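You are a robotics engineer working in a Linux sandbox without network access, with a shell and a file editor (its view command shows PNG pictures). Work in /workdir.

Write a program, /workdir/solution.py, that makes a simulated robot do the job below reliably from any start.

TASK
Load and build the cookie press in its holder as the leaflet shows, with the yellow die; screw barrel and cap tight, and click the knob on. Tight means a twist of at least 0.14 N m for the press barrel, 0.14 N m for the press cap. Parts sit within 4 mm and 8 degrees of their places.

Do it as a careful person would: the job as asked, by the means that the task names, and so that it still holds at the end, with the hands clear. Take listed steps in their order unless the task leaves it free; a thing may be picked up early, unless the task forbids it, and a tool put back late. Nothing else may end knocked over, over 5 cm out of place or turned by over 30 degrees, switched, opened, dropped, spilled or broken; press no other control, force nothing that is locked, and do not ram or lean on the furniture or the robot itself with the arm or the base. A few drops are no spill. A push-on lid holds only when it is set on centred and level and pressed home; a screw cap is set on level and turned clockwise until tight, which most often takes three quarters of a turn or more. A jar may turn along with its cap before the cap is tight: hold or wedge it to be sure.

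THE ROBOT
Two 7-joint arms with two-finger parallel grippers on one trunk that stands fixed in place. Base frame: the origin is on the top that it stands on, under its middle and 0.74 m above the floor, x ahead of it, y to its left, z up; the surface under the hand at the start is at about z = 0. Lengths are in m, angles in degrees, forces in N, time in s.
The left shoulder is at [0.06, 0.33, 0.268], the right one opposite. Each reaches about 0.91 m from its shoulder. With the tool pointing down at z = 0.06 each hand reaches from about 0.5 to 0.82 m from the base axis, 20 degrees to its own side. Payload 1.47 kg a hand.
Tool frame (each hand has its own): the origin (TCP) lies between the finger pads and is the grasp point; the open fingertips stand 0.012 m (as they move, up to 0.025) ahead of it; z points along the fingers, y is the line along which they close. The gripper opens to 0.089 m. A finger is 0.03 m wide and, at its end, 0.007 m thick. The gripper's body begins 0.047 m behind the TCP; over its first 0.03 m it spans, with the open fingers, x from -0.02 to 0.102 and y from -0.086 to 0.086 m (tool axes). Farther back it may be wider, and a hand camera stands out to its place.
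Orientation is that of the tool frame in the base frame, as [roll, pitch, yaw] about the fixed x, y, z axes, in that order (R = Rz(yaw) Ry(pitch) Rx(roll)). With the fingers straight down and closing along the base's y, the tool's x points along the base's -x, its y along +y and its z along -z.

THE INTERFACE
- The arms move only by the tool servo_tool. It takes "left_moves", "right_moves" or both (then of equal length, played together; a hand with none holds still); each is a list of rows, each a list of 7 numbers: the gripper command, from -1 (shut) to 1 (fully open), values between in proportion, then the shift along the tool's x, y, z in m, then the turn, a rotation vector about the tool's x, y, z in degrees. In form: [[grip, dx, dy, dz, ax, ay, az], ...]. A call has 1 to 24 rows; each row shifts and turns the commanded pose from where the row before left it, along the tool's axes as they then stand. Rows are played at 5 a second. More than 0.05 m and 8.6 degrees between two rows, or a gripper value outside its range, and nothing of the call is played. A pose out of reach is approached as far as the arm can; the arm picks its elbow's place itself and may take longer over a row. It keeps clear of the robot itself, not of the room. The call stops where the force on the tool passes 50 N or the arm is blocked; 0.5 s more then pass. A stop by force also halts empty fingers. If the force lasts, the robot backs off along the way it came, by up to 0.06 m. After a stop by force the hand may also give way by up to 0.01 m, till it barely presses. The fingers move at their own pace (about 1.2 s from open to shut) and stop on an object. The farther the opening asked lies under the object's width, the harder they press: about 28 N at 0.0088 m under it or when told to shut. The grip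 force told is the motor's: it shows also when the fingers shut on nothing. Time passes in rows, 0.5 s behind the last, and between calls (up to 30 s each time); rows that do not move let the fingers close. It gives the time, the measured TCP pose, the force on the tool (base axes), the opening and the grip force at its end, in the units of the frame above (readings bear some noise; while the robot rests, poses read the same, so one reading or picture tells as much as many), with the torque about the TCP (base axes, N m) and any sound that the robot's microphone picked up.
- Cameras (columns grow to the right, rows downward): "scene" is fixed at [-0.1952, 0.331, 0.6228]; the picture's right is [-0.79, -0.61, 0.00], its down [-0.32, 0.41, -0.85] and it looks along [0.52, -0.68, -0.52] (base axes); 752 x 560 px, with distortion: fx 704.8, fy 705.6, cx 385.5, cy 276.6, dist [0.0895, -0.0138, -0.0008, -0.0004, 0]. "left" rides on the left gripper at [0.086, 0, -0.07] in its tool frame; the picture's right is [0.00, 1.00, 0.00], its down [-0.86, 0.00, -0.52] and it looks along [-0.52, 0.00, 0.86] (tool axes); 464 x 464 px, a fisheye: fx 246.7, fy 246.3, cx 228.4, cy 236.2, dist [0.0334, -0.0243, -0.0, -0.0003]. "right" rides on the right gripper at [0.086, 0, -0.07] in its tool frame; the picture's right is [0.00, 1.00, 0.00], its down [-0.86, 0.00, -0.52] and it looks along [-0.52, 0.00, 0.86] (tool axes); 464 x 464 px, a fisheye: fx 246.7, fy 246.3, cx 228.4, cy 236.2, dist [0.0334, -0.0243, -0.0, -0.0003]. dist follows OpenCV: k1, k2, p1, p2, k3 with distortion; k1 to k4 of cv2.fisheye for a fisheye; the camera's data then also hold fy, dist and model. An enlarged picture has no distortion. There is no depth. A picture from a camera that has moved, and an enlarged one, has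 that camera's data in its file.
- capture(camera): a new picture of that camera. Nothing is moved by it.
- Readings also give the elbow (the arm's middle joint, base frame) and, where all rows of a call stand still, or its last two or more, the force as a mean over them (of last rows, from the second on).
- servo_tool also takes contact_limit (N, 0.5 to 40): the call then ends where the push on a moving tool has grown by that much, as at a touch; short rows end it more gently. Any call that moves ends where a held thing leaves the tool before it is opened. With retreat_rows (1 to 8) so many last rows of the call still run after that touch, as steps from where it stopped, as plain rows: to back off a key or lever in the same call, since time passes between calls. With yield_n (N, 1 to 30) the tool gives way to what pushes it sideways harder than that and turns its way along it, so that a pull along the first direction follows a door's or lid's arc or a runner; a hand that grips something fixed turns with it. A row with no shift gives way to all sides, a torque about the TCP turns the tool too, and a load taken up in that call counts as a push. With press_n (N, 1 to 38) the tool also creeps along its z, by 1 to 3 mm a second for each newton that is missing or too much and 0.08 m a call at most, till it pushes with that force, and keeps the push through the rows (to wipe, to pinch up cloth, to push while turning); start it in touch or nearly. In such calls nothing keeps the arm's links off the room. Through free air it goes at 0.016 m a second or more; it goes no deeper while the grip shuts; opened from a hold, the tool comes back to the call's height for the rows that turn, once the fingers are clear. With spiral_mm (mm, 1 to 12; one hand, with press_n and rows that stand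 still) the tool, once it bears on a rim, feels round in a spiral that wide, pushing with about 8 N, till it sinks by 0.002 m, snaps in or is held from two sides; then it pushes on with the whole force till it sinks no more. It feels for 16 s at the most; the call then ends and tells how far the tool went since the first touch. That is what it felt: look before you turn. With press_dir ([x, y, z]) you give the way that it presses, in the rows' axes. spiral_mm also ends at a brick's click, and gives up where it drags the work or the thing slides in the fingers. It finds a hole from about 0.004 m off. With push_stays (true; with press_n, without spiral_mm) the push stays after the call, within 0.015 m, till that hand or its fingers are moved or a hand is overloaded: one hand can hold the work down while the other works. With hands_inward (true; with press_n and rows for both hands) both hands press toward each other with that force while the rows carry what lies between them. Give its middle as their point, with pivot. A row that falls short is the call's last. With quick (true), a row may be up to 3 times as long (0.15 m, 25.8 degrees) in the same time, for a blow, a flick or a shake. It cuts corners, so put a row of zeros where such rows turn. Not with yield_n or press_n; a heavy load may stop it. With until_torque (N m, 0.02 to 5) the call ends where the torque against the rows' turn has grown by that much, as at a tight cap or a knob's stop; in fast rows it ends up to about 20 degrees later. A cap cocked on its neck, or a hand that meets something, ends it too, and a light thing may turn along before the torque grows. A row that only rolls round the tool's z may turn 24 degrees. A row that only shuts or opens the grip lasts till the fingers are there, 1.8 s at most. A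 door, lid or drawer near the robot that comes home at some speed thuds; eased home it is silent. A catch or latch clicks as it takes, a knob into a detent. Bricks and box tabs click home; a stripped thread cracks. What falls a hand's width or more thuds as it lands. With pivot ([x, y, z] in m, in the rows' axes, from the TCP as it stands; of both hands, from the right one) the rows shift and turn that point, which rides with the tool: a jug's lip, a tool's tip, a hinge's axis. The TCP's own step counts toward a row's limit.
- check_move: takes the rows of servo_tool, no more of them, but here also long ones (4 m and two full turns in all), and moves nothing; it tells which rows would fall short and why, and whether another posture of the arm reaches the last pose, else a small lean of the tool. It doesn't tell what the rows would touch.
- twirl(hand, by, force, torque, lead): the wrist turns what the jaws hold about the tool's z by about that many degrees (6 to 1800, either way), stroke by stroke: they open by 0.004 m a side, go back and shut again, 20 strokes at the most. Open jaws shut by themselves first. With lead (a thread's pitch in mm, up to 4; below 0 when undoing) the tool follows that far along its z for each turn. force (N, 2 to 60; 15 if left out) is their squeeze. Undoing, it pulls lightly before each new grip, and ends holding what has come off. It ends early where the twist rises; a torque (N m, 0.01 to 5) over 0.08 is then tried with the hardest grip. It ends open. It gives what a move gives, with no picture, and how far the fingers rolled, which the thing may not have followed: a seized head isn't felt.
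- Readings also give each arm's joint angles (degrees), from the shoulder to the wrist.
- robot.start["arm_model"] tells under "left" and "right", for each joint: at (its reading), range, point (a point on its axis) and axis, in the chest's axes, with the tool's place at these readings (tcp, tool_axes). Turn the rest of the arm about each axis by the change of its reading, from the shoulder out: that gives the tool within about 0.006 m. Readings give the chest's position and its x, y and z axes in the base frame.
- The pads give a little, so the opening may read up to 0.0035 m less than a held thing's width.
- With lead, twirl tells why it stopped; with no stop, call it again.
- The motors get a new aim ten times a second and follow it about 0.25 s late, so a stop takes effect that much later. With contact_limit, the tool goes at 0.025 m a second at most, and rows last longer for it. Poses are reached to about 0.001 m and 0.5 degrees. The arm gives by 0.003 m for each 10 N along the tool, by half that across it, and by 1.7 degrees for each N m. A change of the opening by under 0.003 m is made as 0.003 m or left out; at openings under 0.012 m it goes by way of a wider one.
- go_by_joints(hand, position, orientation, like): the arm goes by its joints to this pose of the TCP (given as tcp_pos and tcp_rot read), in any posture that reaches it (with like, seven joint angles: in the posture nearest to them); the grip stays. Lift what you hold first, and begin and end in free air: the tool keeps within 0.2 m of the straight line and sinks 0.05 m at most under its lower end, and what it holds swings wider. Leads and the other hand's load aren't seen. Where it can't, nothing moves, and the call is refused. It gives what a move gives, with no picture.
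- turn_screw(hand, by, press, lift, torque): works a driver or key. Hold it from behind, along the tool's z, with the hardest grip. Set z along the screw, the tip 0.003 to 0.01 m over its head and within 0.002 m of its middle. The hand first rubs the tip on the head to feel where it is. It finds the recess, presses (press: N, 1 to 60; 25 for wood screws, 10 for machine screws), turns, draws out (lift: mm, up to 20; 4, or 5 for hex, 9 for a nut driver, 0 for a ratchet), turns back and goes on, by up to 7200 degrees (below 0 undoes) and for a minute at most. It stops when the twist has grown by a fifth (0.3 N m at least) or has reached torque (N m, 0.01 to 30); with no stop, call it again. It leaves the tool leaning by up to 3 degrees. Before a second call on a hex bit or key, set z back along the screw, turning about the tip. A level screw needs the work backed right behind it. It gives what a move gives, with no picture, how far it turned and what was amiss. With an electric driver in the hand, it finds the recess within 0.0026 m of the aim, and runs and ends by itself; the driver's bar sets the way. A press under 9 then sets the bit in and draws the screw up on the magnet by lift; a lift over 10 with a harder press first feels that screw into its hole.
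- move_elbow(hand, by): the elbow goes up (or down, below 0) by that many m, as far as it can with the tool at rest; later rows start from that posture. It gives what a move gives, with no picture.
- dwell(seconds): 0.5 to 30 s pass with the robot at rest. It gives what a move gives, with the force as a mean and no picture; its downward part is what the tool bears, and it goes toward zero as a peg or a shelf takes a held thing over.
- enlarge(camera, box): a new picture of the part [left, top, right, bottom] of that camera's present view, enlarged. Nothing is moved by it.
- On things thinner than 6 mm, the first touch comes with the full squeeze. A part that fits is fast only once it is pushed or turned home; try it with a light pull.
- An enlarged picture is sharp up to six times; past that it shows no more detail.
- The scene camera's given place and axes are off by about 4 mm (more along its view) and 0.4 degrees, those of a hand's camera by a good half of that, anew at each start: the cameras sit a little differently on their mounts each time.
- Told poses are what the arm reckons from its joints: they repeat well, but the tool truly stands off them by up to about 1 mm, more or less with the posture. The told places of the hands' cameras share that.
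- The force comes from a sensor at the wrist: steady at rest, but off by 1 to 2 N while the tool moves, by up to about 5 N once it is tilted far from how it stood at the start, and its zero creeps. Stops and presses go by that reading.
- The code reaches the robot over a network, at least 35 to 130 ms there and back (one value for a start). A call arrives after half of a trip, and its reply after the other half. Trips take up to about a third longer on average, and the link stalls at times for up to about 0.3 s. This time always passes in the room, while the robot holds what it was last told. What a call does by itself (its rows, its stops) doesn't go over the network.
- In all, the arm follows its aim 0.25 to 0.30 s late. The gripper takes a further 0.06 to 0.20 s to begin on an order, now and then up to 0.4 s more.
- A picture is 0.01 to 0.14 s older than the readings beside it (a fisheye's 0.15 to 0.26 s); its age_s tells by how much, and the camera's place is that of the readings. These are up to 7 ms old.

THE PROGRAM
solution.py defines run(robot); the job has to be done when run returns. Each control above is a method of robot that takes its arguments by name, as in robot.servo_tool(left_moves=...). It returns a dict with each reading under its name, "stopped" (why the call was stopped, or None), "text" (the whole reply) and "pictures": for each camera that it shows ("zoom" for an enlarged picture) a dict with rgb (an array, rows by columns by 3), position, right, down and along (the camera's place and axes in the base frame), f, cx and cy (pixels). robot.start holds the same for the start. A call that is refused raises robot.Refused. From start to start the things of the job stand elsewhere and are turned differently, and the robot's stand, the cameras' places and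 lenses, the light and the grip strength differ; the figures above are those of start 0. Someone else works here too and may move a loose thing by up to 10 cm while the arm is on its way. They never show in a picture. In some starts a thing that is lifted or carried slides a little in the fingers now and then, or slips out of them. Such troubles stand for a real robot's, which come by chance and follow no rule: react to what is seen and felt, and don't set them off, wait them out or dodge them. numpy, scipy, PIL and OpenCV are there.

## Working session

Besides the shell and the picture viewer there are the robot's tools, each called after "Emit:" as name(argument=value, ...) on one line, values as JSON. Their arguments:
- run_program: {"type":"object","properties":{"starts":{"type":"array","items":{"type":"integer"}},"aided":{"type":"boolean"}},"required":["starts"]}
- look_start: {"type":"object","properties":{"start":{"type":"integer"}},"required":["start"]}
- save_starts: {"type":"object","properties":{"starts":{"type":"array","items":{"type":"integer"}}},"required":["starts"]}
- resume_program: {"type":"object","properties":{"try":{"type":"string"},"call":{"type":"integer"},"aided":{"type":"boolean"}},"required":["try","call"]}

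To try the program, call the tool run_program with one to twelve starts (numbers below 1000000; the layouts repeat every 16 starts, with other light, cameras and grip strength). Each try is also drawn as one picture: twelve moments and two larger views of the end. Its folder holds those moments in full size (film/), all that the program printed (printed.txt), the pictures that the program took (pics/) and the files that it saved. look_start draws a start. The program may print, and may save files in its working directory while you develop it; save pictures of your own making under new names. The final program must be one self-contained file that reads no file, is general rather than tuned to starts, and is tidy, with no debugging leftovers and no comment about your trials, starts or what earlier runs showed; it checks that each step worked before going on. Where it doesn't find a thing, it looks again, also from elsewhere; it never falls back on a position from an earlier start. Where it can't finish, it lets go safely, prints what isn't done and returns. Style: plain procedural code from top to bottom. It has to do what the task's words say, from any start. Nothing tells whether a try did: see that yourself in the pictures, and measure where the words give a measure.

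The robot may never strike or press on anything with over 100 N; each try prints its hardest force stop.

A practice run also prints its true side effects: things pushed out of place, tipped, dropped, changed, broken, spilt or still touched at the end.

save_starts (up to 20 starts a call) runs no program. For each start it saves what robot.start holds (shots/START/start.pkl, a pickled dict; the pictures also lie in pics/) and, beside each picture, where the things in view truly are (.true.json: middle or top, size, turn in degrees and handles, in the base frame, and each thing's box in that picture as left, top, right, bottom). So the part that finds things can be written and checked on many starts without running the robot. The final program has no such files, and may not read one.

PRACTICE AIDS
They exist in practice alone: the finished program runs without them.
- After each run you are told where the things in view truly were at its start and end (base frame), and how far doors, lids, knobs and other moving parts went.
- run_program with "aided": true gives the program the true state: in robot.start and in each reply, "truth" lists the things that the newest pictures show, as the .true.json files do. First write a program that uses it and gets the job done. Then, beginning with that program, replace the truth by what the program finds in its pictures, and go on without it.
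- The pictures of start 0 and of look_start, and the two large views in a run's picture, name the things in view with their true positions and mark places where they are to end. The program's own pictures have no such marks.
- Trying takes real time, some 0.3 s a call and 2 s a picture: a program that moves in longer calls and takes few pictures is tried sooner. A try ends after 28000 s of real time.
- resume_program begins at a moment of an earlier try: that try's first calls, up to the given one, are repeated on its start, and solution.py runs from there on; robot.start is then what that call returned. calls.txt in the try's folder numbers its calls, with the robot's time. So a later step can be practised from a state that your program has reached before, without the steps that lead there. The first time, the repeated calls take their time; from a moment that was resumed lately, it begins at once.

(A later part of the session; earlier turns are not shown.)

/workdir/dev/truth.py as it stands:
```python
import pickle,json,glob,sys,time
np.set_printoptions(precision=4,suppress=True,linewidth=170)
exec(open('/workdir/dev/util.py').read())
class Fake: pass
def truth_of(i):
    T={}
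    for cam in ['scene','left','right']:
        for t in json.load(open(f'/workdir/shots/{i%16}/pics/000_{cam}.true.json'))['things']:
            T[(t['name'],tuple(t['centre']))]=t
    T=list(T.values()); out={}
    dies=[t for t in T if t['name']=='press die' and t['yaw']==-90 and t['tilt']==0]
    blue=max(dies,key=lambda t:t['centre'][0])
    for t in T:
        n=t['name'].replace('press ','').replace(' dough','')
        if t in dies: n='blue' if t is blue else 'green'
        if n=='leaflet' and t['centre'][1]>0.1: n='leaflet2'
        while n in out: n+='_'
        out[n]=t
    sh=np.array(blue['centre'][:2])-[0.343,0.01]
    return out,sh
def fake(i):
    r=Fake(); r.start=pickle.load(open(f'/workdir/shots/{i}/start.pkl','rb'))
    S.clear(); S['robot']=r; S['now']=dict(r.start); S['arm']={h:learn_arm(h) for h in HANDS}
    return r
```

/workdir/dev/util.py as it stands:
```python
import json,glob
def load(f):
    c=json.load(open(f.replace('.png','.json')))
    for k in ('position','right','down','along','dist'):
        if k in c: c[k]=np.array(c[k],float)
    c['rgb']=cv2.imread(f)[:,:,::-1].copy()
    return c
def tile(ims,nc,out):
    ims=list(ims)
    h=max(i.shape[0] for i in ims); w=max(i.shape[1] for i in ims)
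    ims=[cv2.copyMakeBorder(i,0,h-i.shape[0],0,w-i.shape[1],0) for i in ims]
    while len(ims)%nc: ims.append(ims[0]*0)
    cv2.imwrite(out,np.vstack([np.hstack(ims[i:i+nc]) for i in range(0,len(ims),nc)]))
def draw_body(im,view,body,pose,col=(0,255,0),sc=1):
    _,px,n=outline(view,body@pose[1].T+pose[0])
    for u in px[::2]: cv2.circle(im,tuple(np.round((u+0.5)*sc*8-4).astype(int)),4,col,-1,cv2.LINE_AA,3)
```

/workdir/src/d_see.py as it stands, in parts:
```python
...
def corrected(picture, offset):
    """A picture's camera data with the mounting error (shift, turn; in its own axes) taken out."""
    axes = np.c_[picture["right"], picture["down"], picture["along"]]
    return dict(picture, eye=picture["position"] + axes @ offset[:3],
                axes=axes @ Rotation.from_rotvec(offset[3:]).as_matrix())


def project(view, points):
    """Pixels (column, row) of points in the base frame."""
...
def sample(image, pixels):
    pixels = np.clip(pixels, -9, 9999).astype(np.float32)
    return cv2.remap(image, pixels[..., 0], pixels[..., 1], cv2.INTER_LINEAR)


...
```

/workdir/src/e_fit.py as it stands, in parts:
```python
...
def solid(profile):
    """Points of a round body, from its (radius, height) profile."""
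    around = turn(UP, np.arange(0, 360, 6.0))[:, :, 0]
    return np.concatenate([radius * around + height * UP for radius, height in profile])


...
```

Emit:
run_program(starts=[16,17,18,19,20,21,23,25,26,27,30,31])

```text
start 16: the program ran to its end; ended at 35 s after 22 calls; force stops 0; side effects: none; picture: runs/016_start16/film.png
truly, at the start (base frame, m): press ring middle [0.185, -0.293, 0.011], turned -126.0 degrees; press die middle [0.368, -0.064, 0.004], turned 123.0 degrees; cocoa dough middle [0.19, -0.15, 0.014], turned -85.0 degrees; vanilla dough middle [0.412, -0.24, 0.014], turned -43.0 degrees; press piston middle [0.399, -0.316, 0.035], turned -55.0 degrees; press barrel middle [0.457, 0.0, 0.022], turned 82.0 degrees; press cap middle [0.436, -0.16, 0.008], turned 4.0 degrees; press knob middle [0.142, -0.44, 0.012], turned -118.0 degrees; leaflet middle [0.625, -0.188, 0.133], turned -90.0 degrees; press die middle [0.343, 0.01, 0.004], turned -90.0 degrees; round mould cup middle [0.408, 0.145, 0.015], turned -90.0 degrees; press die middle [0.258, 0.01, 0.004], turned -90.0 degrees; hexagon mould cup middle [0.328, 0.145, 0.015], turned -106.0 degrees; square mould cup middle [0.248, 0.153, 0.015], turned -98.0 degrees; mould button middle [0.438, 0.23, 0.008], turned -90.0 degrees; mould button middle [0.243, 0.212, 0.008], turned -90.0 degrees
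truly, at the end (base frame, m): press ring middle [0.185, -0.293, 0.011], turned -126.0 degrees; press die middle [0.368, -0.064, 0.004], turned 123.0 degrees; cocoa dough middle [0.19, -0.15, 0.014], turned -85.0 degrees; vanilla dough middle [0.412, -0.24, 0.014], turned -43.0 degrees; press piston middle [0.399, -0.316, 0.035], turned -55.0 degrees; press barrel middle [0.457, 0.0, 0.022], turned 82.0 degrees; press cap middle [0.436, -0.16, 0.008], turned 4.0 degrees; press knob middle [0.142, -0.44, 0.012], turned -118.0 degrees; press die middle [0.258, 0.01, 0.004], turned -90.0 degrees; press die middle [0.343, 0.01, 0.004], turned -90.0 degrees; square mould cup middle [0.248, 0.153, 0.015], turned -98.0 degrees; hexagon mould cup middle [0.328, 0.145, 0.015], turned -106.0 degrees; round mould cup middle [0.408, 0.145, 0.015], turned -90.0 degrees; mould button middle [0.243, 0.212, 0.008], turned -90.0 degrees; mould button middle [0.243, 0.27, 0.008], turned -90.0 degrees; mould button middle [0.438, 0.23, 0.008], turned -90.0 degrees

start 17: the program ran to its end; ended at 34 s after 22 calls; force stops 0; side effects: none; picture: runs/016_start17/film.png
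truly, at the start (base frame, m): press ring middle [0.216, -0.12, 0.011], turned -14.0 degrees; press die middle [0.305, -0.337, 0.004], turned -10.0 degrees; cocoa dough middle [0.418, -0.476, 0.014], turned 169.0 degrees; vanilla dough middle [0.229, -0.229, 0.014], turned 7.0 degrees; press piston middle [0.298, -0.492, 0.035], turned -47.0 degrees; press barrel middle [0.464, -0.187, 0.022], turned -6.0 degrees; press cap middle [0.386, -0.36, 0.008], turned 16.0 degrees; press knob middle [0.392, -0.094, 0.012], turned -23.0 degrees; leaflet middle [0.622, -0.19, 0.133], turned -90.0 degrees; press die middle [0.343, 0.01, 0.004], turned -90.0 degrees; round mould cup middle [0.408, 0.145, 0.015], turned -90.0 degrees; press die middle [0.258, 0.01, 0.004], turned -90.0 degrees; hexagon mould cup middle [0.328, 0.145, 0.015], turned -106.0 degrees; square mould cup middle [0.248, 0.153, 0.015], turned -98.0 degrees; mould button middle [0.438, 0.23, 0.008], turned -90.0 degrees; mould button middle [0.243, 0.212, 0.008], turned -90.0 degrees
truly, at the end (base frame, m): press ring middle [0.216, -0.12, 0.011], turned -14.0 degrees; press die middle [0.305, -0.337, 0.004], turned -10.0 degrees; cocoa dough middle [0.418, -0.476, 0.014], turned 169.0 degrees; vanilla dough middle [0.229, -0.229, 0.014], turned 7.0 degrees; press piston middle [0.298, -0.492, 0.035], turned -47.0 degrees; press barrel middle [0.464, -0.187, 0.022], turned -6.0 degrees; press cap middle [0.386, -0.36, 0.008], turned 16.0 degrees; press knob middle [0.392, -0.094, 0.012], turned -23.0 degrees; press die middle [0.258, 0.01, 0.004], turned -90.0 degrees; press die middle [0.343, 0.01, 0.004], turned -90.0 degrees; square mould cup middle [0.248, 0.153, 0.015], turned -98.0 degrees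; hexagon mould cup middle [0.328, 0.145, 0.015], turned -106.0 degrees; round mould cup middle [0.408, 0.145, 0.015], turned -90.0 degrees; mould button middle [0.243, 0.212, 0.008], turned -90.0 degrees; mould button middle [0.243, 0.27, 0.008], turned -90.0 degrees; mould button middle [0.438, 0.23, 0.008], turned -90.0 degrees

start 18: the program ran to its end; ended at 35 s after 23 calls; force stops 0; side effects: none; picture: runs/016_start18/film.png
truly, at the start (base frame, m): press ring middle [0.16, -0.442, 0.011], turned -18.0 degrees; press die middle [0.283, -0.394, 0.004], turned 157.0 degrees; cocoa dough middle [0.43, -0.28, 0.014], turned -14.0 degrees; vanilla dough middle [0.359, -0.458, 0.014], turned 14.0 degrees; press piston middle [0.142, -0.259, 0.035], turned 35.0 degrees; press barrel middle [0.417, -0.182, 0.022], turned 83.0 degrees; press cap middle [0.389, -0.56, 0.008], turned 155.0 degrees; press knob middle [0.419, -0.378, 0.012], turned 19.0 degrees; round mould cup middle [0.408, 0.045, 0.015], turned -90.0 degrees; hexagon mould cup middle [0.328, 0.045, 0.015], turned -106.0 degrees; press die middle [0.343, -0.09, 0.004], turned -90.0 degrees; mould button middle [0.438, 0.13, 0.008], turned -90.0 degrees; press die middle [0.258, -0.09, 0.004], turned -90.0 degrees; square mould cup middle [0.248, 0.053, 0.015], turned -98.0 degrees; leaflet middle [0.614, -0.295, 0.133], turned -90.0 degrees; leaflet middle [0.622, 0.24, 0.133], turned -90.0 degrees
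truly, at the end (base frame, m): press ring middle [0.16, -0.442, 0.011], turned -18.0 degrees; press die middle [0.283, -0.394, 0.004], turned 157.0 degrees; cocoa dough middle [0.43, -0.28, 0.014], turned -14.0 degrees; vanilla dough middle [0.359, -0.458, 0.014], turned 14.0 degrees; press piston middle [0.142, -0.259, 0.035], turned 35.0 degrees; press barrel middle [0.417, -0.182, 0.022], turned 83.0 degrees; press cap middle [0.389, -0.56, 0.008], turned 155.0 degrees; press knob middle [0.419, -0.378, 0.012], turned 19.0 degrees; square mould cup middle [0.248, 0.053, 0.015], turned -98.0 degrees; hexagon mould cup middle [0.328, 0.045, 0.015], turned -106.0 degrees; press die middle [0.258, -0.09, 0.004], turned -90.0 degrees; press die middle [0.343, -0.09, 0.004], turned -90.0 degrees; mould button middle [0.243, 0.112, 0.008], turned -90.0 degrees; round mould cup middle [0.408, 0.045, 0.015], turned -90.0 degrees; mould button middle [0.243, 0.17, 0.008], turned -90.0 degrees; mould button middle [0.438, 0.13, 0.008], turned -90.0 degrees

start 19: the program ran to its end; ended at 35 s after 22 calls; force stops 0; side effects: none; picture: runs/016_start19/film.png
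truly, at the start (base frame, m): press ring middle [0.361, -0.457, 0.011], turned 60.0 degrees; press die middle [0.42, -0.227, 0.004], turned -25.0 degrees; cocoa dough middle [0.197, -0.366, 0.014], turned 43.0 degrees; vanilla dough middle [0.466, -0.484, 0.014], turned 154.0 degrees; press piston middle [0.274, -0.413, 0.035], turned 18.0 degrees; press barrel middle [0.44, -0.35, 0.022], turned -164.0 degrees; press cap middle [0.315, -0.176, 0.008], turned -60.0 degrees; press knob middle [0.134, -0.427, 0.012], turned -107.0 degrees; round mould cup middle [0.408, 0.045, 0.015], turned -90.0 degrees; press die middle [0.343, -0.09, 0.004], turned -90.0 degrees; hexagon mould cup middle [0.328, 0.045, 0.015], turned -106.0 degrees; mould button middle [0.438, 0.13, 0.008], turned -90.0 degrees; press die middle [0.258, -0.09, 0.004], turned -90.0 degrees; square mould cup middle [0.248, 0.053, 0.015], turned -98.0 degrees; leaflet middle [0.622, -0.29, 0.133], turned -90.0 degrees; leaflet middle [0.622, 0.24, 0.133], turned -90.0 degrees
truly, at the end (base frame, m): press ring middle [0.361, -0.457, 0.011], turned 60.0 degrees; press die middle [0.42, -0.227, 0.004], turned -25.0 degrees; cocoa dough middle [0.197, -0.366, 0.014], turned 43.0 degrees; vanilla dough middle [0.466, -0.484, 0.014], turned 154.0 degrees; press piston middle [0.274, -0.413, 0.035], turned 18.0 degrees; press barrel middle [0.44, -0.35, 0.022], turned -164.0 degrees; press cap middle [0.315, -0.176, 0.008], turned -60.0 degrees; press knob middle [0.134, -0.427, 0.012], turned -107.0 degrees; square mould cup middle [0.248, 0.053, 0.015], turned -98.0 degrees; hexagon mould cup middle [0.328, 0.045, 0.015], turned -106.0 degrees; press die middle [0.258, -0.09, 0.004], turned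 -90.0 degrees; press die middle [0.343, -0.09, 0.004], turned -90.0 degrees; mould button middle [0.243, 0.112, 0.008], turned -90.0 degrees; round mould cup middle [0.408, 0.045, 0.015], turned -90.0 degrees; mould button middle [0.243, 0.17, 0.008], turned -90.0 degrees; mould button middle [0.438, 0.13, 0.008], turned -90.0 degrees

start 20: the program ran to its end; ended at 33 s after 22 calls; force stops 0; side effects: none; picture: runs/016_start20/film.png
truly, at the start (base frame, m): press ring middle [0.206, -0.125, 0.011], turned -94.0 degrees; press die middle [0.295, -0.284, 0.004], turned 19.0 degrees; cocoa dough middle [0.419, -0.391, 0.014], turned 144.0 degrees; vanilla dough middle [0.317, -0.374, 0.014], turned -115.0 degrees; press piston middle [0.418, -0.159, 0.035], turned 175.0 degrees; press barrel middle [0.424, 0.078, 0.022], turned 172.0 degrees; press cap middle [0.091, -0.22, 0.008], turned 94.0 degrees; press knob middle [0.319, -0.065, 0.012], turned -6.0 degrees; press die middle [0.343, 0.01, 0.004], turned -90.0 degrees; leaflet middle [0.602, -0.214, 0.133], turned -86.0 degrees; round mould cup middle [0.408, 0.145, 0.015], turned -90.0 degrees; press die middle [0.258, 0.01, 0.004], turned -90.0 degrees; hexagon mould cup middle [0.328, 0.145, 0.015], turned -106.0 degrees; mould button middle [0.438, 0.23, 0.008], turned -90.0 degrees; square mould cup middle [0.248, 0.153, 0.015], turned -98.0 degrees; mould button middle [0.243, 0.212, 0.008], turned -90.0 degrees
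truly, at the end (base frame, m): press ring middle [0.206, -0.125, 0.011], turned -94.0 degrees; press die middle [0.295, -0.284, 0.004], turned 19.0 degrees; cocoa dough middle [0.419, -0.391, 0.014], turned 144.0 degrees; vanilla dough middle [0.317, -0.374, 0.014], turned -115.0 degrees; press piston middle [0.418, -0.159, 0.035], turned 175.0 degrees; press barrel middle [0.424, 0.078, 0.022], turned 172.0 degrees; press cap middle [0.091, -0.22, 0.008], turned 94.0 degrees; press knob middle [0.319, -0.065, 0.012], turned -6.0 degrees; press die middle [0.258, 0.01, 0.004], turned -90.0 degrees; press die middle [0.343, 0.01, 0.004], turned -90.0 degrees; square mould cup middle [0.248, 0.153, 0.015], turned -98.0 degrees; hexagon mould cup middle [0.328, 0.145, 0.015], turned -106.0 degrees; round mould cup middle [0.408, 0.145, 0.015], turned -90.0 degrees; mould button middle [0.243, 0.212, 0.008], turned -90.0 degrees; mould button middle [0.243, 0.27, 0.008], turned -90.0 degrees; mould button middle [0.438, 0.23, 0.008], turned -90.0 degrees

start 21: the program ran to its end; ended at 34 s after 22 calls; force stops 0; side effects: none; picture: runs/016_start21/film.png
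truly, at the start (base frame, m): press ring middle [0.189, -0.07, 0.011], turned -123.0 degrees; press die middle [0.181, -0.31, 0.004], turned 64.0 degrees; cocoa dough middle [0.458, -0.259, 0.014], turned 133.0 degrees; vanilla dough middle [0.279, -0.399, 0.014], turned -164.0 degrees; press piston middle [0.453, -0.331, 0.035], turned -34.0 degrees; press barrel middle [0.301, -0.072, 0.022], turned 72.0 degrees; press cap middle [0.358, -0.43, 0.008], turned -169.0 degrees; press knob middle [0.441, -0.038, 0.012], turned -160.0 degrees; leaflet middle [0.603, -0.192, 0.133], turned -90.0 degrees; press die middle [0.343, 0.01, 0.004], turned -90.0 degrees; round mould cup middle [0.408, 0.145, 0.015], turned -90.0 degrees; press die middle [0.258, 0.01, 0.004], turned -90.0 degrees; hexagon mould cup middle [0.328, 0.145, 0.015], turned -106.0 degrees; mould button middle [0.438, 0.23, 0.008], turned -90.0 degrees; square mould cup middle [0.248, 0.153, 0.015], turned -98.0 degrees; mould button middle [0.243, 0.212, 0.008], turned -90.0 degrees
truly, at the end (base frame, m): press ring middle [0.189, -0.07, 0.011], turned -123.0 degrees; press die middle [0.181, -0.31, 0.004], turned 64.0 degrees; cocoa dough middle [0.458, -0.259, 0.014], turned 133.0 degrees; vanilla dough middle [0.279, -0.399, 0.014], turned -164.0 degrees; press piston middle [0.453, -0.331, 0.035], turned -34.0 degrees; press barrel middle [0.301, -0.072, 0.022], turned 72.0 degrees; press cap middle [0.358, -0.43, 0.008], turned -169.0 degrees; press knob middle [0.441, -0.038, 0.012], turned -160.0 degrees; press die middle [0.258, 0.01, 0.004], turned -90.0 degrees; press die middle [0.343, 0.01, 0.004], turned -90.0 degrees; square mould cup middle [0.248, 0.153, 0.015], turned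 -98.0 degrees; hexagon mould cup middle [0.328, 0.145, 0.015], turned -106.0 degrees; round mould cup middle [0.408, 0.145, 0.015], turned -90.0 degrees; mould button middle [0.243, 0.212, 0.008], turned -90.0 degrees; mould button middle [0.243, 0.27, 0.008], turned -90.0 degrees; mould button middle [0.438, 0.23, 0.008], turned -90.0 degrees

start 23: the program ran to its end; ended at 34 s after 22 calls; force stops 0; side effects: none; picture: runs/016_start23/film.png
truly, at the start (base frame, m): press ring middle [0.113, -0.016, 0.011], turned 45.0 degrees; press die middle [0.11, -0.196, 0.004], turned 34.0 degrees; cocoa dough middle [0.473, -0.043, 0.014], turned 165.0 degrees; vanilla dough middle [0.388, -0.301, 0.014], turned 178.0 degrees; press piston middle [0.362, -0.363, 0.035], turned -39.0 degrees; press barrel middle [0.246, -0.18, 0.022], turned 62.0 degrees; press cap middle [0.28, -0.353, 0.008], turned -155.0 degrees; press knob middle [0.208, -0.363, 0.012], turned -77.0 degrees; leaflet middle [0.621, -0.164, 0.133], turned -90.0 degrees; press die middle [0.343, 0.01, 0.004], turned -90.0 degrees; round mould cup middle [0.408, 0.145, 0.015], turned -90.0 degrees; hexagon mould cup middle [0.328, 0.145, 0.015], turned -106.0 degrees; press die middle [0.258, 0.01, 0.004], turned -90.0 degrees; mould button middle [0.438, 0.23, 0.008], turned -90.0 degrees; square mould cup middle [0.248, 0.153, 0.015], turned -98.0 degrees; mould button middle [0.243, 0.212, 0.008], turned -90.0 degrees
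truly, at the end (base frame, m): press ring middle [0.113, -0.016, 0.011], turned 45.0 degrees; press die middle [0.11, -0.196, 0.004], turned 34.0 degrees; cocoa dough middle [0.473, -0.043, 0.014], turned 165.0 degrees; vanilla dough middle [0.388, -0.301, 0.014], turned 178.0 degrees; press piston middle [0.362, -0.363, 0.035], turned -39.0 degrees; press barrel middle [0.246, -0.18, 0.022], turned 62.0 degrees; press cap middle [0.28, -0.353, 0.008], turned -155.0 degrees; press knob middle [0.208, -0.363, 0.012], turned -77.0 degrees; press die middle [0.258, 0.01, 0.004], turned -90.0 degrees; press die middle [0.343, 0.01, 0.004], turned -90.0 degrees; square mould cup middle [0.248, 0.153, 0.015], turned -98.0 degrees; hexagon mould cup middle [0.328, 0.145, 0.015], turned -106.0 degrees; round mould cup middle [0.408, 0.145, 0.015], turned -90.0 degrees; mould button middle [0.243, 0.212, 0.008], turned -90.0 degrees; mould button middle [0.243, 0.27, 0.008], turned -90.0 degrees; mould button middle [0.438, 0.23, 0.008], turned -90.0 degrees

start 25: the program ran to its end; ended at 34 s after 22 calls; force stops 0; side effects: none; picture: runs/016_start25/film.png
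truly, at the start (base frame, m): press ring middle [0.434, 0.063, 0.011], turned -132.0 degrees; press die middle [0.411, -0.203, 0.004], turned 7.0 degrees; cocoa dough middle [0.443, -0.288, 0.014], turned 126.0 degrees; vanilla dough middle [0.242, -0.164, 0.014], turned 93.0 degrees; press piston middle [0.295, -0.368, 0.035], turned -111.0 degrees; press barrel middle [0.433, -0.04, 0.044], turned -90.0 degrees; press cap middle [0.255, -0.092, 0.008], turned -177.0 degrees; press knob middle [0.339, -0.298, 0.012], turned -153.0 degrees; press die middle [0.343, 0.01, 0.004], turned -90.0 degrees; leaflet middle [0.603, -0.125, 0.133], turned -94.0 degrees; press die middle [0.258, 0.01, 0.004], turned -90.0 degrees; round mould cup middle [0.408, 0.145, 0.015], turned -90.0 degrees; hexagon mould cup middle [0.328, 0.145, 0.015], turned -106.0 degrees; square mould cup middle [0.248, 0.153, 0.015], turned -98.0 degrees; mould button middle [0.438, 0.23, 0.008], turned -90.0 degrees; mould button middle [0.243, 0.212, 0.008], turned -90.0 degrees
truly, at the end (base frame, m): press ring middle [0.434, 0.063, 0.011], turned -132.0 degrees; press die middle [0.411, -0.203, 0.004], turned 7.0 degrees; cocoa dough middle [0.443, -0.288, 0.014], turned 126.0 degrees; vanilla dough middle [0.242, -0.164, 0.014], turned 93.0 degrees; press piston middle [0.295, -0.368, 0.035], turned -111.0 degrees; press barrel middle [0.433, -0.04, 0.044], turned -90.0 degrees; press cap middle [0.255, -0.092, 0.008], turned -177.0 degrees; press knob middle [0.339, -0.298, 0.012], turned -153.0 degrees; press die middle [0.258, 0.01, 0.004], turned -90.0 degrees; press die middle [0.343, 0.01, 0.004], turned -90.0 degrees; square mould cup middle [0.248, 0.153, 0.015], turned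 -98.0 degrees; hexagon mould cup middle [0.328, 0.145, 0.015], turned -106.0 degrees; round mould cup middle [0.408, 0.145, 0.015], turned -90.0 degrees; mould button middle [0.243, 0.212, 0.008], turned -90.0 degrees; leaflet middle [0.603, -0.125, 0.133], turned -94.0 degrees; mould button middle [0.243, 0.27, 0.008], turned -90.0 degrees

start 26: the program ran to its end; ended at 33 s after 22 calls; force stops 0; side effects: none; picture: runs/016_start26/film.png
truly, at the start (base frame, m): press ring middle [0.145, -0.05, 0.011], turned -62.0 degrees; press die middle [0.063, -0.176, 0.004], turned -164.0 degrees; cocoa dough middle [0.081, 0.084, 0.014], turned 72.0 degrees; vanilla dough middle [0.367, -0.186, 0.014], turned -169.0 degrees; press piston middle [0.358, -0.273, 0.035], turned -68.0 degrees; press barrel middle [0.341, 0.042, 0.022], turned -24.0 degrees; press cap middle [0.31, -0.413, 0.008], turned -80.0 degrees; press knob middle [0.265, -0.231, 0.012], turned 99.0 degrees; leaflet middle [0.525, -0.162, 0.133], turned -90.0 degrees; press die middle [0.243, 0.06, 0.004], turned -90.0 degrees; round mould cup middle [0.308, 0.195, 0.015], turned -90.0 degrees; press die middle [0.158, 0.06, 0.004], turned -90.0 degrees; hexagon mould cup middle [0.228, 0.195, 0.015], turned -106.0 degrees
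truly, at the end (base frame, m): press ring middle [0.145, -0.05, 0.011], turned -62.0 degrees; press die middle [0.063, -0.176, 0.004], turned -164.0 degrees; cocoa dough middle [0.081, 0.084, 0.014], turned 72.0 degrees; vanilla dough middle [0.367, -0.186, 0.014], turned -169.0 degrees; press piston middle [0.358, -0.273, 0.035], turned -68.0 degrees; press barrel middle [0.341, 0.042, 0.022], turned -24.0 degrees; press cap middle [0.31, -0.413, 0.008], turned -80.0 degrees; press knob middle [0.265, -0.231, 0.012], turned 99.0 degrees; press die middle [0.243, 0.06, 0.004], turned -90.0 degrees; press die middle [0.158, 0.06, 0.004], turned -90.0 degrees; leaflet middle [0.525, -0.162, 0.133], turned -90.0 degrees; round mould cup middle [0.308, 0.195, 0.015], turned -90.0 degrees; hexagon mould cup middle [0.228, 0.195, 0.015], turned -106.0 degrees; square mould cup middle [0.148, 0.203, 0.015], turned -98.0 degrees; mould button middle [0.338, 0.28, 0.008], turned -90.0 degrees; mould button middle [0.143, 0.262, 0.008], turned -90.0 degrees

start 27: the program ran to its end; ended at 33 s after 22 calls; force stops 0; side effects: none; picture: runs/016_start27/film.png
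truly, at the start (base frame, m): press ring middle [0.173, -0.149, 0.011], turned 8.0 degrees; press die middle [0.264, -0.085, 0.004], turned 157.0 degrees; cocoa dough middle [0.392, -0.148, 0.014], turned -108.0 degrees; vanilla dough middle [0.189, -0.282, 0.014], turned 43.0 degrees; press piston middle [0.273, -0.374, 0.035], turned 162.0 degrees; press barrel middle [0.387, 0.01, 0.022], turned 158.0 degrees; press cap middle [0.417, -0.274, 0.008], turned -145.0 degrees; press knob middle [0.188, -0.356, 0.012], turned -52.0 degrees; leaflet middle [0.576, -0.161, 0.133], turned -90.0 degrees; press die middle [0.293, 0.01, 0.004], turned -90.0 degrees; press die middle [0.208, 0.01, 0.004], turned -90.0 degrees; round mould cup middle [0.358, 0.145, 0.015], turned -90.0 degrees; hexagon mould cup middle [0.278, 0.145, 0.015], turned -106.0 degrees; square mould cup middle [0.198, 0.153, 0.015], turned -98.0 degrees
truly, at the end (base frame, m): press ring middle [0.173, -0.149, 0.011], turned 8.0 degrees; press die middle [0.264, -0.085, 0.004], turned 157.0 degrees; cocoa dough middle [0.392, -0.148, 0.014], turned -108.0 degrees; vanilla dough middle [0.189, -0.282, 0.014], turned 43.0 degrees; press piston middle [0.273, -0.374, 0.035], turned 162.0 degrees; press barrel middle [0.387, 0.01, 0.022], turned 158.0 degrees; press cap middle [0.417, -0.274, 0.008], turned -145.0 degrees; press knob middle [0.188, -0.356, 0.012], turned -52.0 degrees; press die middle [0.293, 0.01, 0.004], turned -90.0 degrees; press die middle [0.208, 0.01, 0.004], turned -90.0 degrees; hexagon mould cup middle [0.278, 0.145, 0.015], turned -106.0 degrees; round mould cup middle [0.358, 0.145, 0.015], turned -90.0 degrees; square mould cup middle [0.198, 0.153, 0.015], turned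 -98.0 degrees; mould button middle [0.193, 0.212, 0.008], turned -90.0 degrees; leaflet middle [0.576, -0.161, 0.133], turned -90.0 degrees; mould button middle [0.388, 0.23, 0.008], turned -90.0 degrees

start 30: the program ran to its end; ended at 33 s after 22 calls; force stops 0; side effects: none; picture: runs/016_start30/film.png
truly, at the start (base frame, m): press ring middle [0.19, -0.165, 0.011], turned 70.0 degrees; press die middle [0.365, -0.217, 0.004], turned -175.0 degrees; cocoa dough middle [0.395, -0.296, 0.014], turned -109.0 degrees; vanilla dough middle [0.209, -0.412, 0.014], turned -9.0 degrees; press piston middle [0.368, -0.003, 0.035], turned -54.0 degrees; press barrel middle [0.342, -0.09, 0.022], turned 93.0 degrees; press cap middle [0.327, -0.378, 0.008], turned -27.0 degrees; press knob middle [0.161, -0.083, 0.012], turned -115.0 degrees; leaflet middle [0.572, -0.14, 0.133], turned -90.0 degrees; press die middle [0.293, 0.06, 0.004], turned -90.0 degrees; round mould cup middle [0.358, 0.195, 0.015], turned -90.0 degrees; press die middle [0.208, 0.06, 0.004], turned -90.0 degrees; hexagon mould cup middle [0.278, 0.195, 0.015], turned -106.0 degrees
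truly, at the end (base frame, m): press ring middle [0.19, -0.165, 0.011], turned 70.0 degrees; press die middle [0.365, -0.217, 0.004], turned -175.0 degrees; cocoa dough middle [0.395, -0.296, 0.014], turned -109.0 degrees; vanilla dough middle [0.209, -0.412, 0.014], turned -9.0 degrees; press piston middle [0.368, -0.003, 0.035], turned -54.0 degrees; press barrel middle [0.342, -0.09, 0.022], turned 93.0 degrees; press cap middle [0.327, -0.378, 0.008], turned -27.0 degrees; press knob middle [0.161, -0.083, 0.012], turned -115.0 degrees; press die middle [0.293, 0.06, 0.004], turned -90.0 degrees; press die middle [0.208, 0.06, 0.004], turned -90.0 degrees; hexagon mould cup middle [0.278, 0.195, 0.015], turned -106.0 degrees; round mould cup middle [0.358, 0.195, 0.015], turned -90.0 degrees; square mould cup middle [0.198, 0.203, 0.015], turned -98.0 degrees; leaflet middle [0.572, -0.14, 0.133], turned -90.0 degrees; mould button middle [0.193, 0.262, 0.008], turned -90.0 degrees; mould button middle [0.388, 0.28, 0.008], turned -90.0 degrees

start 31: the program ran to its end; ended at 34 s after 22 calls; force stops 0; side effects: none; picture: runs/016_start31/film.png
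truly, at the start (base frame, m): press ring middle [0.182, -0.285, 0.011], turned 58.0 degrees; press die middle [0.389, -0.085, 0.004], turned -33.0 degrees; cocoa dough middle [0.288, -0.298, 0.014], turned -39.0 degrees; vanilla dough middle [0.215, -0.364, 0.014], turned -155.0 degrees; press piston middle [0.298, -0.409, 0.035], turned -51.0 degrees; press barrel middle [0.471, 0.009, 0.022], turned 93.0 degrees; press cap middle [0.195, -0.079, 0.008], turned -157.0 degrees; press knob middle [0.118, -0.424, 0.012], turned 62.0 degrees; press die middle [0.343, 0.01, 0.004], turned -90.0 degrees; press die middle [0.258, 0.01, 0.004], turned -90.0 degrees; round mould cup middle [0.408, 0.145, 0.015], turned -90.0 degrees; hexagon mould cup middle [0.328, 0.145, 0.015], turned -106.0 degrees; square mould cup middle [0.248, 0.153, 0.015], turned -98.0 degrees; leaflet middle [0.583, -0.268, 0.133], turned -92.0 degrees; mould button middle [0.438, 0.23, 0.008], turned -90.0 degrees; mould button middle [0.243, 0.212, 0.008], turned -90.0 degrees
truly, at the end (base frame, m): press ring middle [0.182, -0.285, 0.011], turned 58.0 degrees; press die middle [0.389, -0.085, 0.004], turned -33.0 degrees; cocoa dough middle [0.288, -0.298, 0.014], turned -39.0 degrees; vanilla dough middle [0.215, -0.364, 0.014], turned -155.0 degrees; press piston middle [0.298, -0.409, 0.035], turned -51.0 degrees; press barrel middle [0.471, 0.009, 0.022], turned 93.0 degrees; press cap middle [0.195, -0.079, 0.008], turned -157.0 degrees; press knob middle [0.118, -0.424, 0.012], turned 62.0 degrees; press die middle [0.258, 0.01, 0.004], turned -90.0 degrees; press die middle [0.343, 0.01, 0.004], turned -90.0 degrees; square mould cup middle [0.248, 0.153, 0.015], turned -98.0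 degrees; hexagon mould cup middle [0.328, 0.145, 0.015], turned -106.0 degrees; round mould cup middle [0.408, 0.145, 0.015], turned -90.0 degrees; mould button middle [0.243, 0.212, 0.008], turned -90.0 degrees; mould button middle [0.243, 0.27, 0.008], turned -90.0 degrees; mould button middle [0.438, 0.23, 0.008], turned -90.0 degrees
```

```bash
cd /workdir; cat >> dev/truth.py <<'EOF'
def survey_views(n,run=None):
    d=run or glob.glob(f'/workdir/runs/01[56]_start{n}')[0]
    fs=[f for f in sorted(glob.glob(d+'/pics/*.png')) if ('_left' in f or '_right' in f) and '/000_' not in f][:8]
    return [dict(corrected(load(f),np.zeros(6)),hand='left' if '_left' in f else 'right') for f in fs]
SURV=[16,17,18,19,20,21,22,23,24,25,26,27,30,31]
def truth_all(n):
    T,sh=truth_of(n)
    if 'knob' not in T: T['knob']=dict(centre=[0.118,-0.424,0.012],yaw=62.,size=[.032,.032,.024])
    T['holder']=dict(centre=[0.3285+sh[0],-0.19+sh[1],0.01],yaw=0.)
    return T,sh
EOF
cat > dev/t.py <<'EOF'
exec(open('/workdir/dev/truth.py').read())
import matplotlib; matplotlib.use('Agg'); import matplotlib.pyplot as plt
P={'ring':(.025,.022,'r'),'cap':(.015,.016,'m'),'die':(.015,.008,'y'),'vanilla':(.008,.028,'orange'),'cocoa':(.008,.028,'brown'),'knob':(.006,.024,'k'),'piston':(.013,.009,'c'),'barrel':(.006,.03,'gray'),'holder':(.04,.012,'g'),'blue':(.015,.008,'b'),'round mould cup':(.012,.026,'lime'),'square mould cup':(.012,.026,'pink')}
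fig,ax=plt.subplots(1,2,figsize=(18,9))
g=np.stack(np.meshgrid(np.arange(.1,.42,.01),np.arange(-.45,.1,.01),[0.]),-1).reshape(1,-1,3)
for n in SURV:
    T,sh=truth_all(n)
    for v in survey_views(n):
        L=np.log(cv2.GaussianBlur(v['rgb'].astype(np.float32),(0,0),.8)+8)
        px=project(v,g); ok=(np.linalg.norm(px[0]-232,axis=1)<225)&(px[0,:,1]<270)
        t=sample(L,px)[0][ok]; ref=np.median(t,0)
        d=t[::12]-ref; ax[0].plot(d[:,0]-d[:,1],d[:,1]-d[:,2],'.',c='lightblue',ms=2); ax[1].plot(d[:,0]-d[:,2],d.mean(1),'.',c='lightblue',ms=2)
        for k,(r,h,c) in P.items():
            if k not in T: continue
            pts=solid([(r,h)])[::6]+np.r_[T[k]['centre'][:2],0]; px=project(v,pts[None])
            if np.linalg.norm(px[0]-232,axis=1).max()>215 or px[0,:,1].max()>270: continue
            d=np.median(sample(L,px)[0],0)-ref
            ax[0].plot(d[0]-d[1],d[1]-d[2],'.',c=c,zorder=5); ax[1].plot(d[0]-d[2],d.mean(),'.',c=c,zorder=5)
    print(n,np.exp(ref).round(),end='; ')
ax[0].grid(); ax[1].grid(); plt.tight_layout(); plt.savefig('v/a.png',dpi=90)
EOF
cat src/[a-e]_*.py dev/t.py > /tmp/t.py; time python3 /tmp/t.py
```

```text
Traceback (most recent call last):
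  File "/tmp/t.py", line 540, in <module>
    import matplotlib; matplotlib.use('Agg'); import matplotlib.pyplot as plt
    ^^^^^^^^^^^^^^^^^
ModuleNotFoundError: No module named 'matplotlib'

real	0m0.457s
user	0m0.550s
sys	0m0.051s
```

View /workdir/v/a.png

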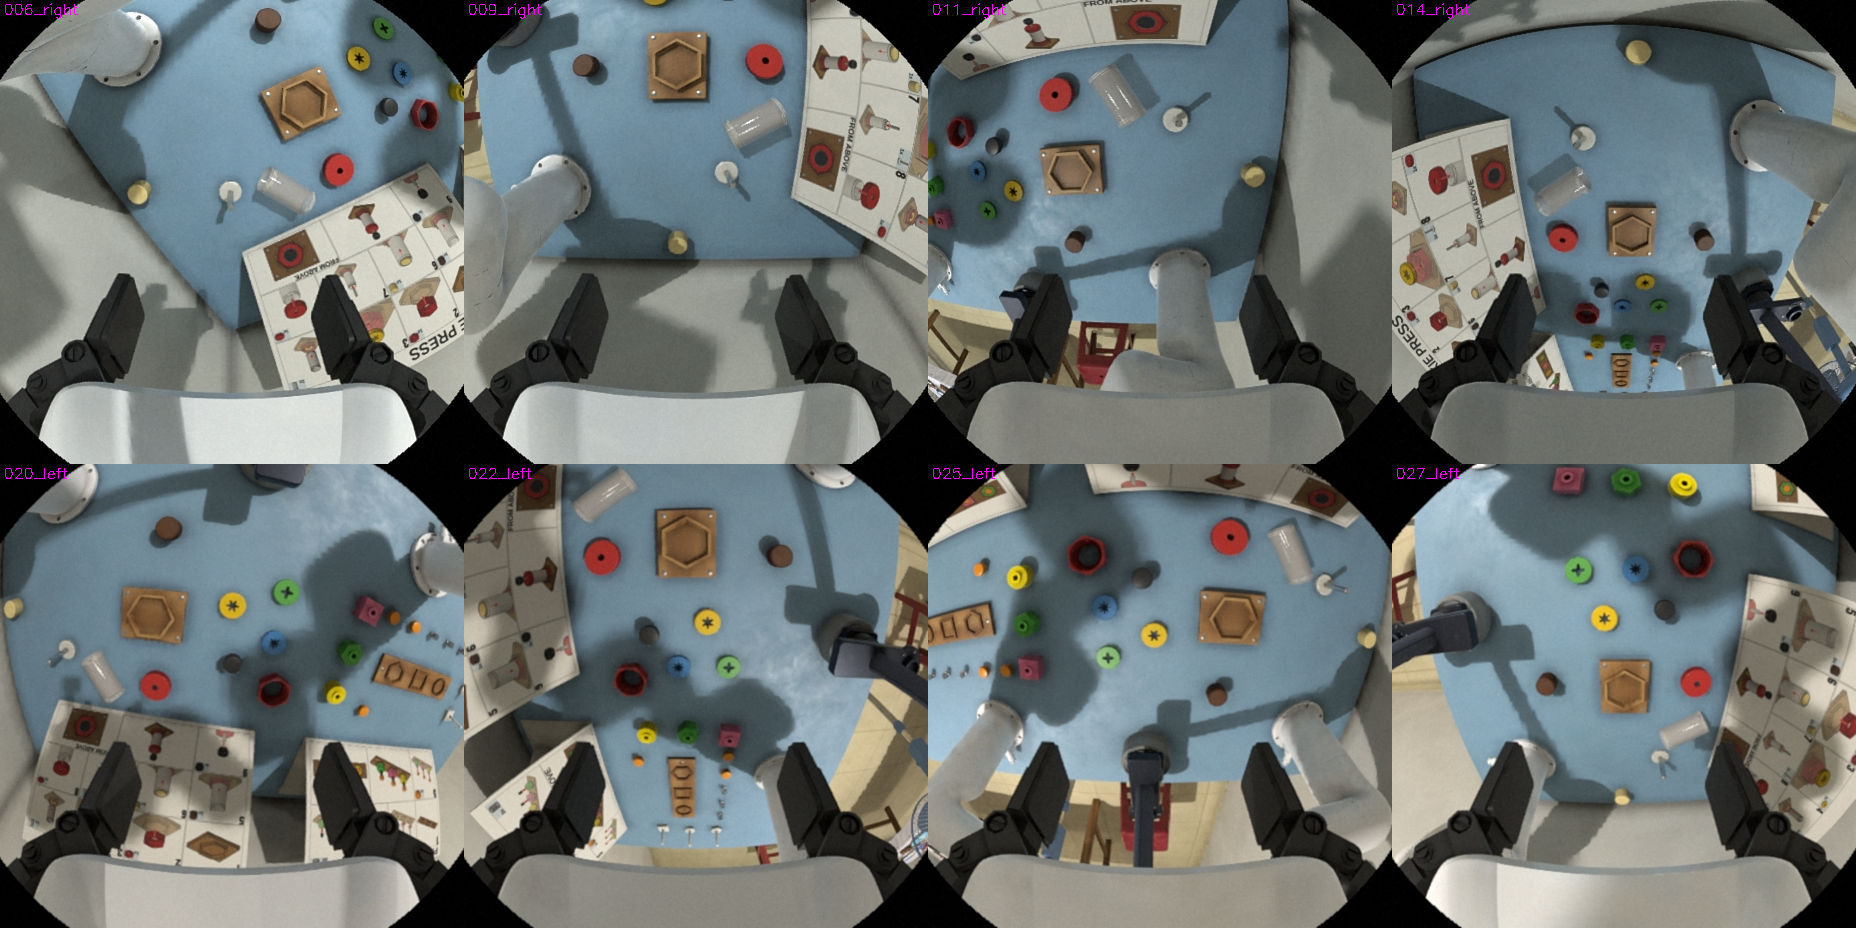

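```bash
cd /workdir; cat > dev/t.py <<'EOF'
exec(open('/workdir/dev/truth.py').read())
P={'ring':(.025,.022,(0,0,255)),'cap':(.015,.016,(255,0,255)),'die':(.015,.008,(0,200,200)),'vanilla':(.008,.028,(0,140,255)),'cocoa':(.008,.028,(30,60,120)),'knob':(.006,.024,(0,0,0)),'piston':(.013,.009,(200,200,0)),'barrel':(.006,.03,(128,128,128)),'holder':(.04,.012,(0,128,0)),'blue':(.015,.008,(255,0,0)),'round mould cup':(.012,.026,(0,255,0)),'square mould cup':(.012,.026,(200,150,255))}
im=np.full((700,1400,3),255,np.uint8)
A=lambda d:(int(150+(d[0]-d[1])*300),int(550-(d[1]-d[2])*300)); B=lambda d:(int(850+(d[0]-d[2])*220),int(220-d.mean()*280))
for t in np.arange(-2,3,.25):
    c=(0,0,0) if t==0 else (225,225,225)
    if -.5<=t<1.8: cv2.line(im,(int(150+t*300),0),(int(150+t*300),700),c)
    cv2.line(im,(0,int(550-t*300)),(699,int(550-t*300)),c); cv2.line(im,(700,int(220-t*280)),(1400,int(220-t*280)),c)
    if t>-.6: cv2.line(im,(int(850+t*220),0),(int(850+t*220),700),c)
g=np.stack(np.meshgrid(np.arange(.1,.42,.01),np.arange(-.45,.1,.01),[0.]),-1).reshape(1,-1,3); later=[]
for n in SURV:
    T,sh=truth_all(n); C=np.array([t['centre'][:2] for t in T.values()]+[[.06,-.33]])
    far=np.linalg.norm(g[0,:,None,:2]-C,axis=2).min(1)>0.085
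    for v in survey_views(n):
        L=np.log(cv2.GaussianBlur(v['rgb'].astype(np.float32),(0,0),.8)+8)
        px=project(v,g); ok=(np.linalg.norm(px[0]-232,axis=1)<225)&(px[0,:,1]<270)&(px[0].min(1)>2)
        t=sample(L,px)[0]; ref=np.median(t[ok],0)
        for d in t[ok&far][::3]-ref: cv2.circle(im,A(d),1,(255,210,170),-1); cv2.circle(im,B(d),1,(255,210,170),-1)
        for k,(r,h,c) in P.items():
            if k not in T: continue
            pts=solid([(r,h)])[::6]+np.r_[T[k]['centre'][:2],0]; px=project(v,pts[None])
            if np.linalg.norm(px[0]-232,axis=1).max()>215 or px[0,:,1].max()>270: continue
            later.append((np.median(sample(L,px)[0],0)-ref,c))
    print(n,np.exp(ref).round(),end='; ')
for d,c in later: cv2.circle(im,A(d),2,c,-1); cv2.circle(im,B(d),2,c,-1)
for i,(k,(r,h,c)) in enumerate(P.items()): cv2.putText(im,k,(520,20+18*i),0,.5,c,2)
cv2.imwrite('v/a.png',im)
EOF
cat src/[a-e]_*.py dev/t.py > /tmp/t.py; time python3 /tmp/t.py
```

```text
16 [134. 170. 200.]; 17 [148. 169. 174.]; 18 [126. 160. 173.]; 19 [121. 150. 170.]; 20 [138. 163. 181.]; 21 [126. 155. 165.]; 22 [133. 159. 172.]; 23 [135. 172. 193.]; 24 [135. 162. 185.]; 25 [135. 156. 172.]; 26 [131. 151. 162.]; 27 [108. 134. 150.]; 30 [127. 157. 176.]; 31 [130. 151. 165.]; 
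real	0m1.400s
user	0m1.464s
sys	0m0.096s
```

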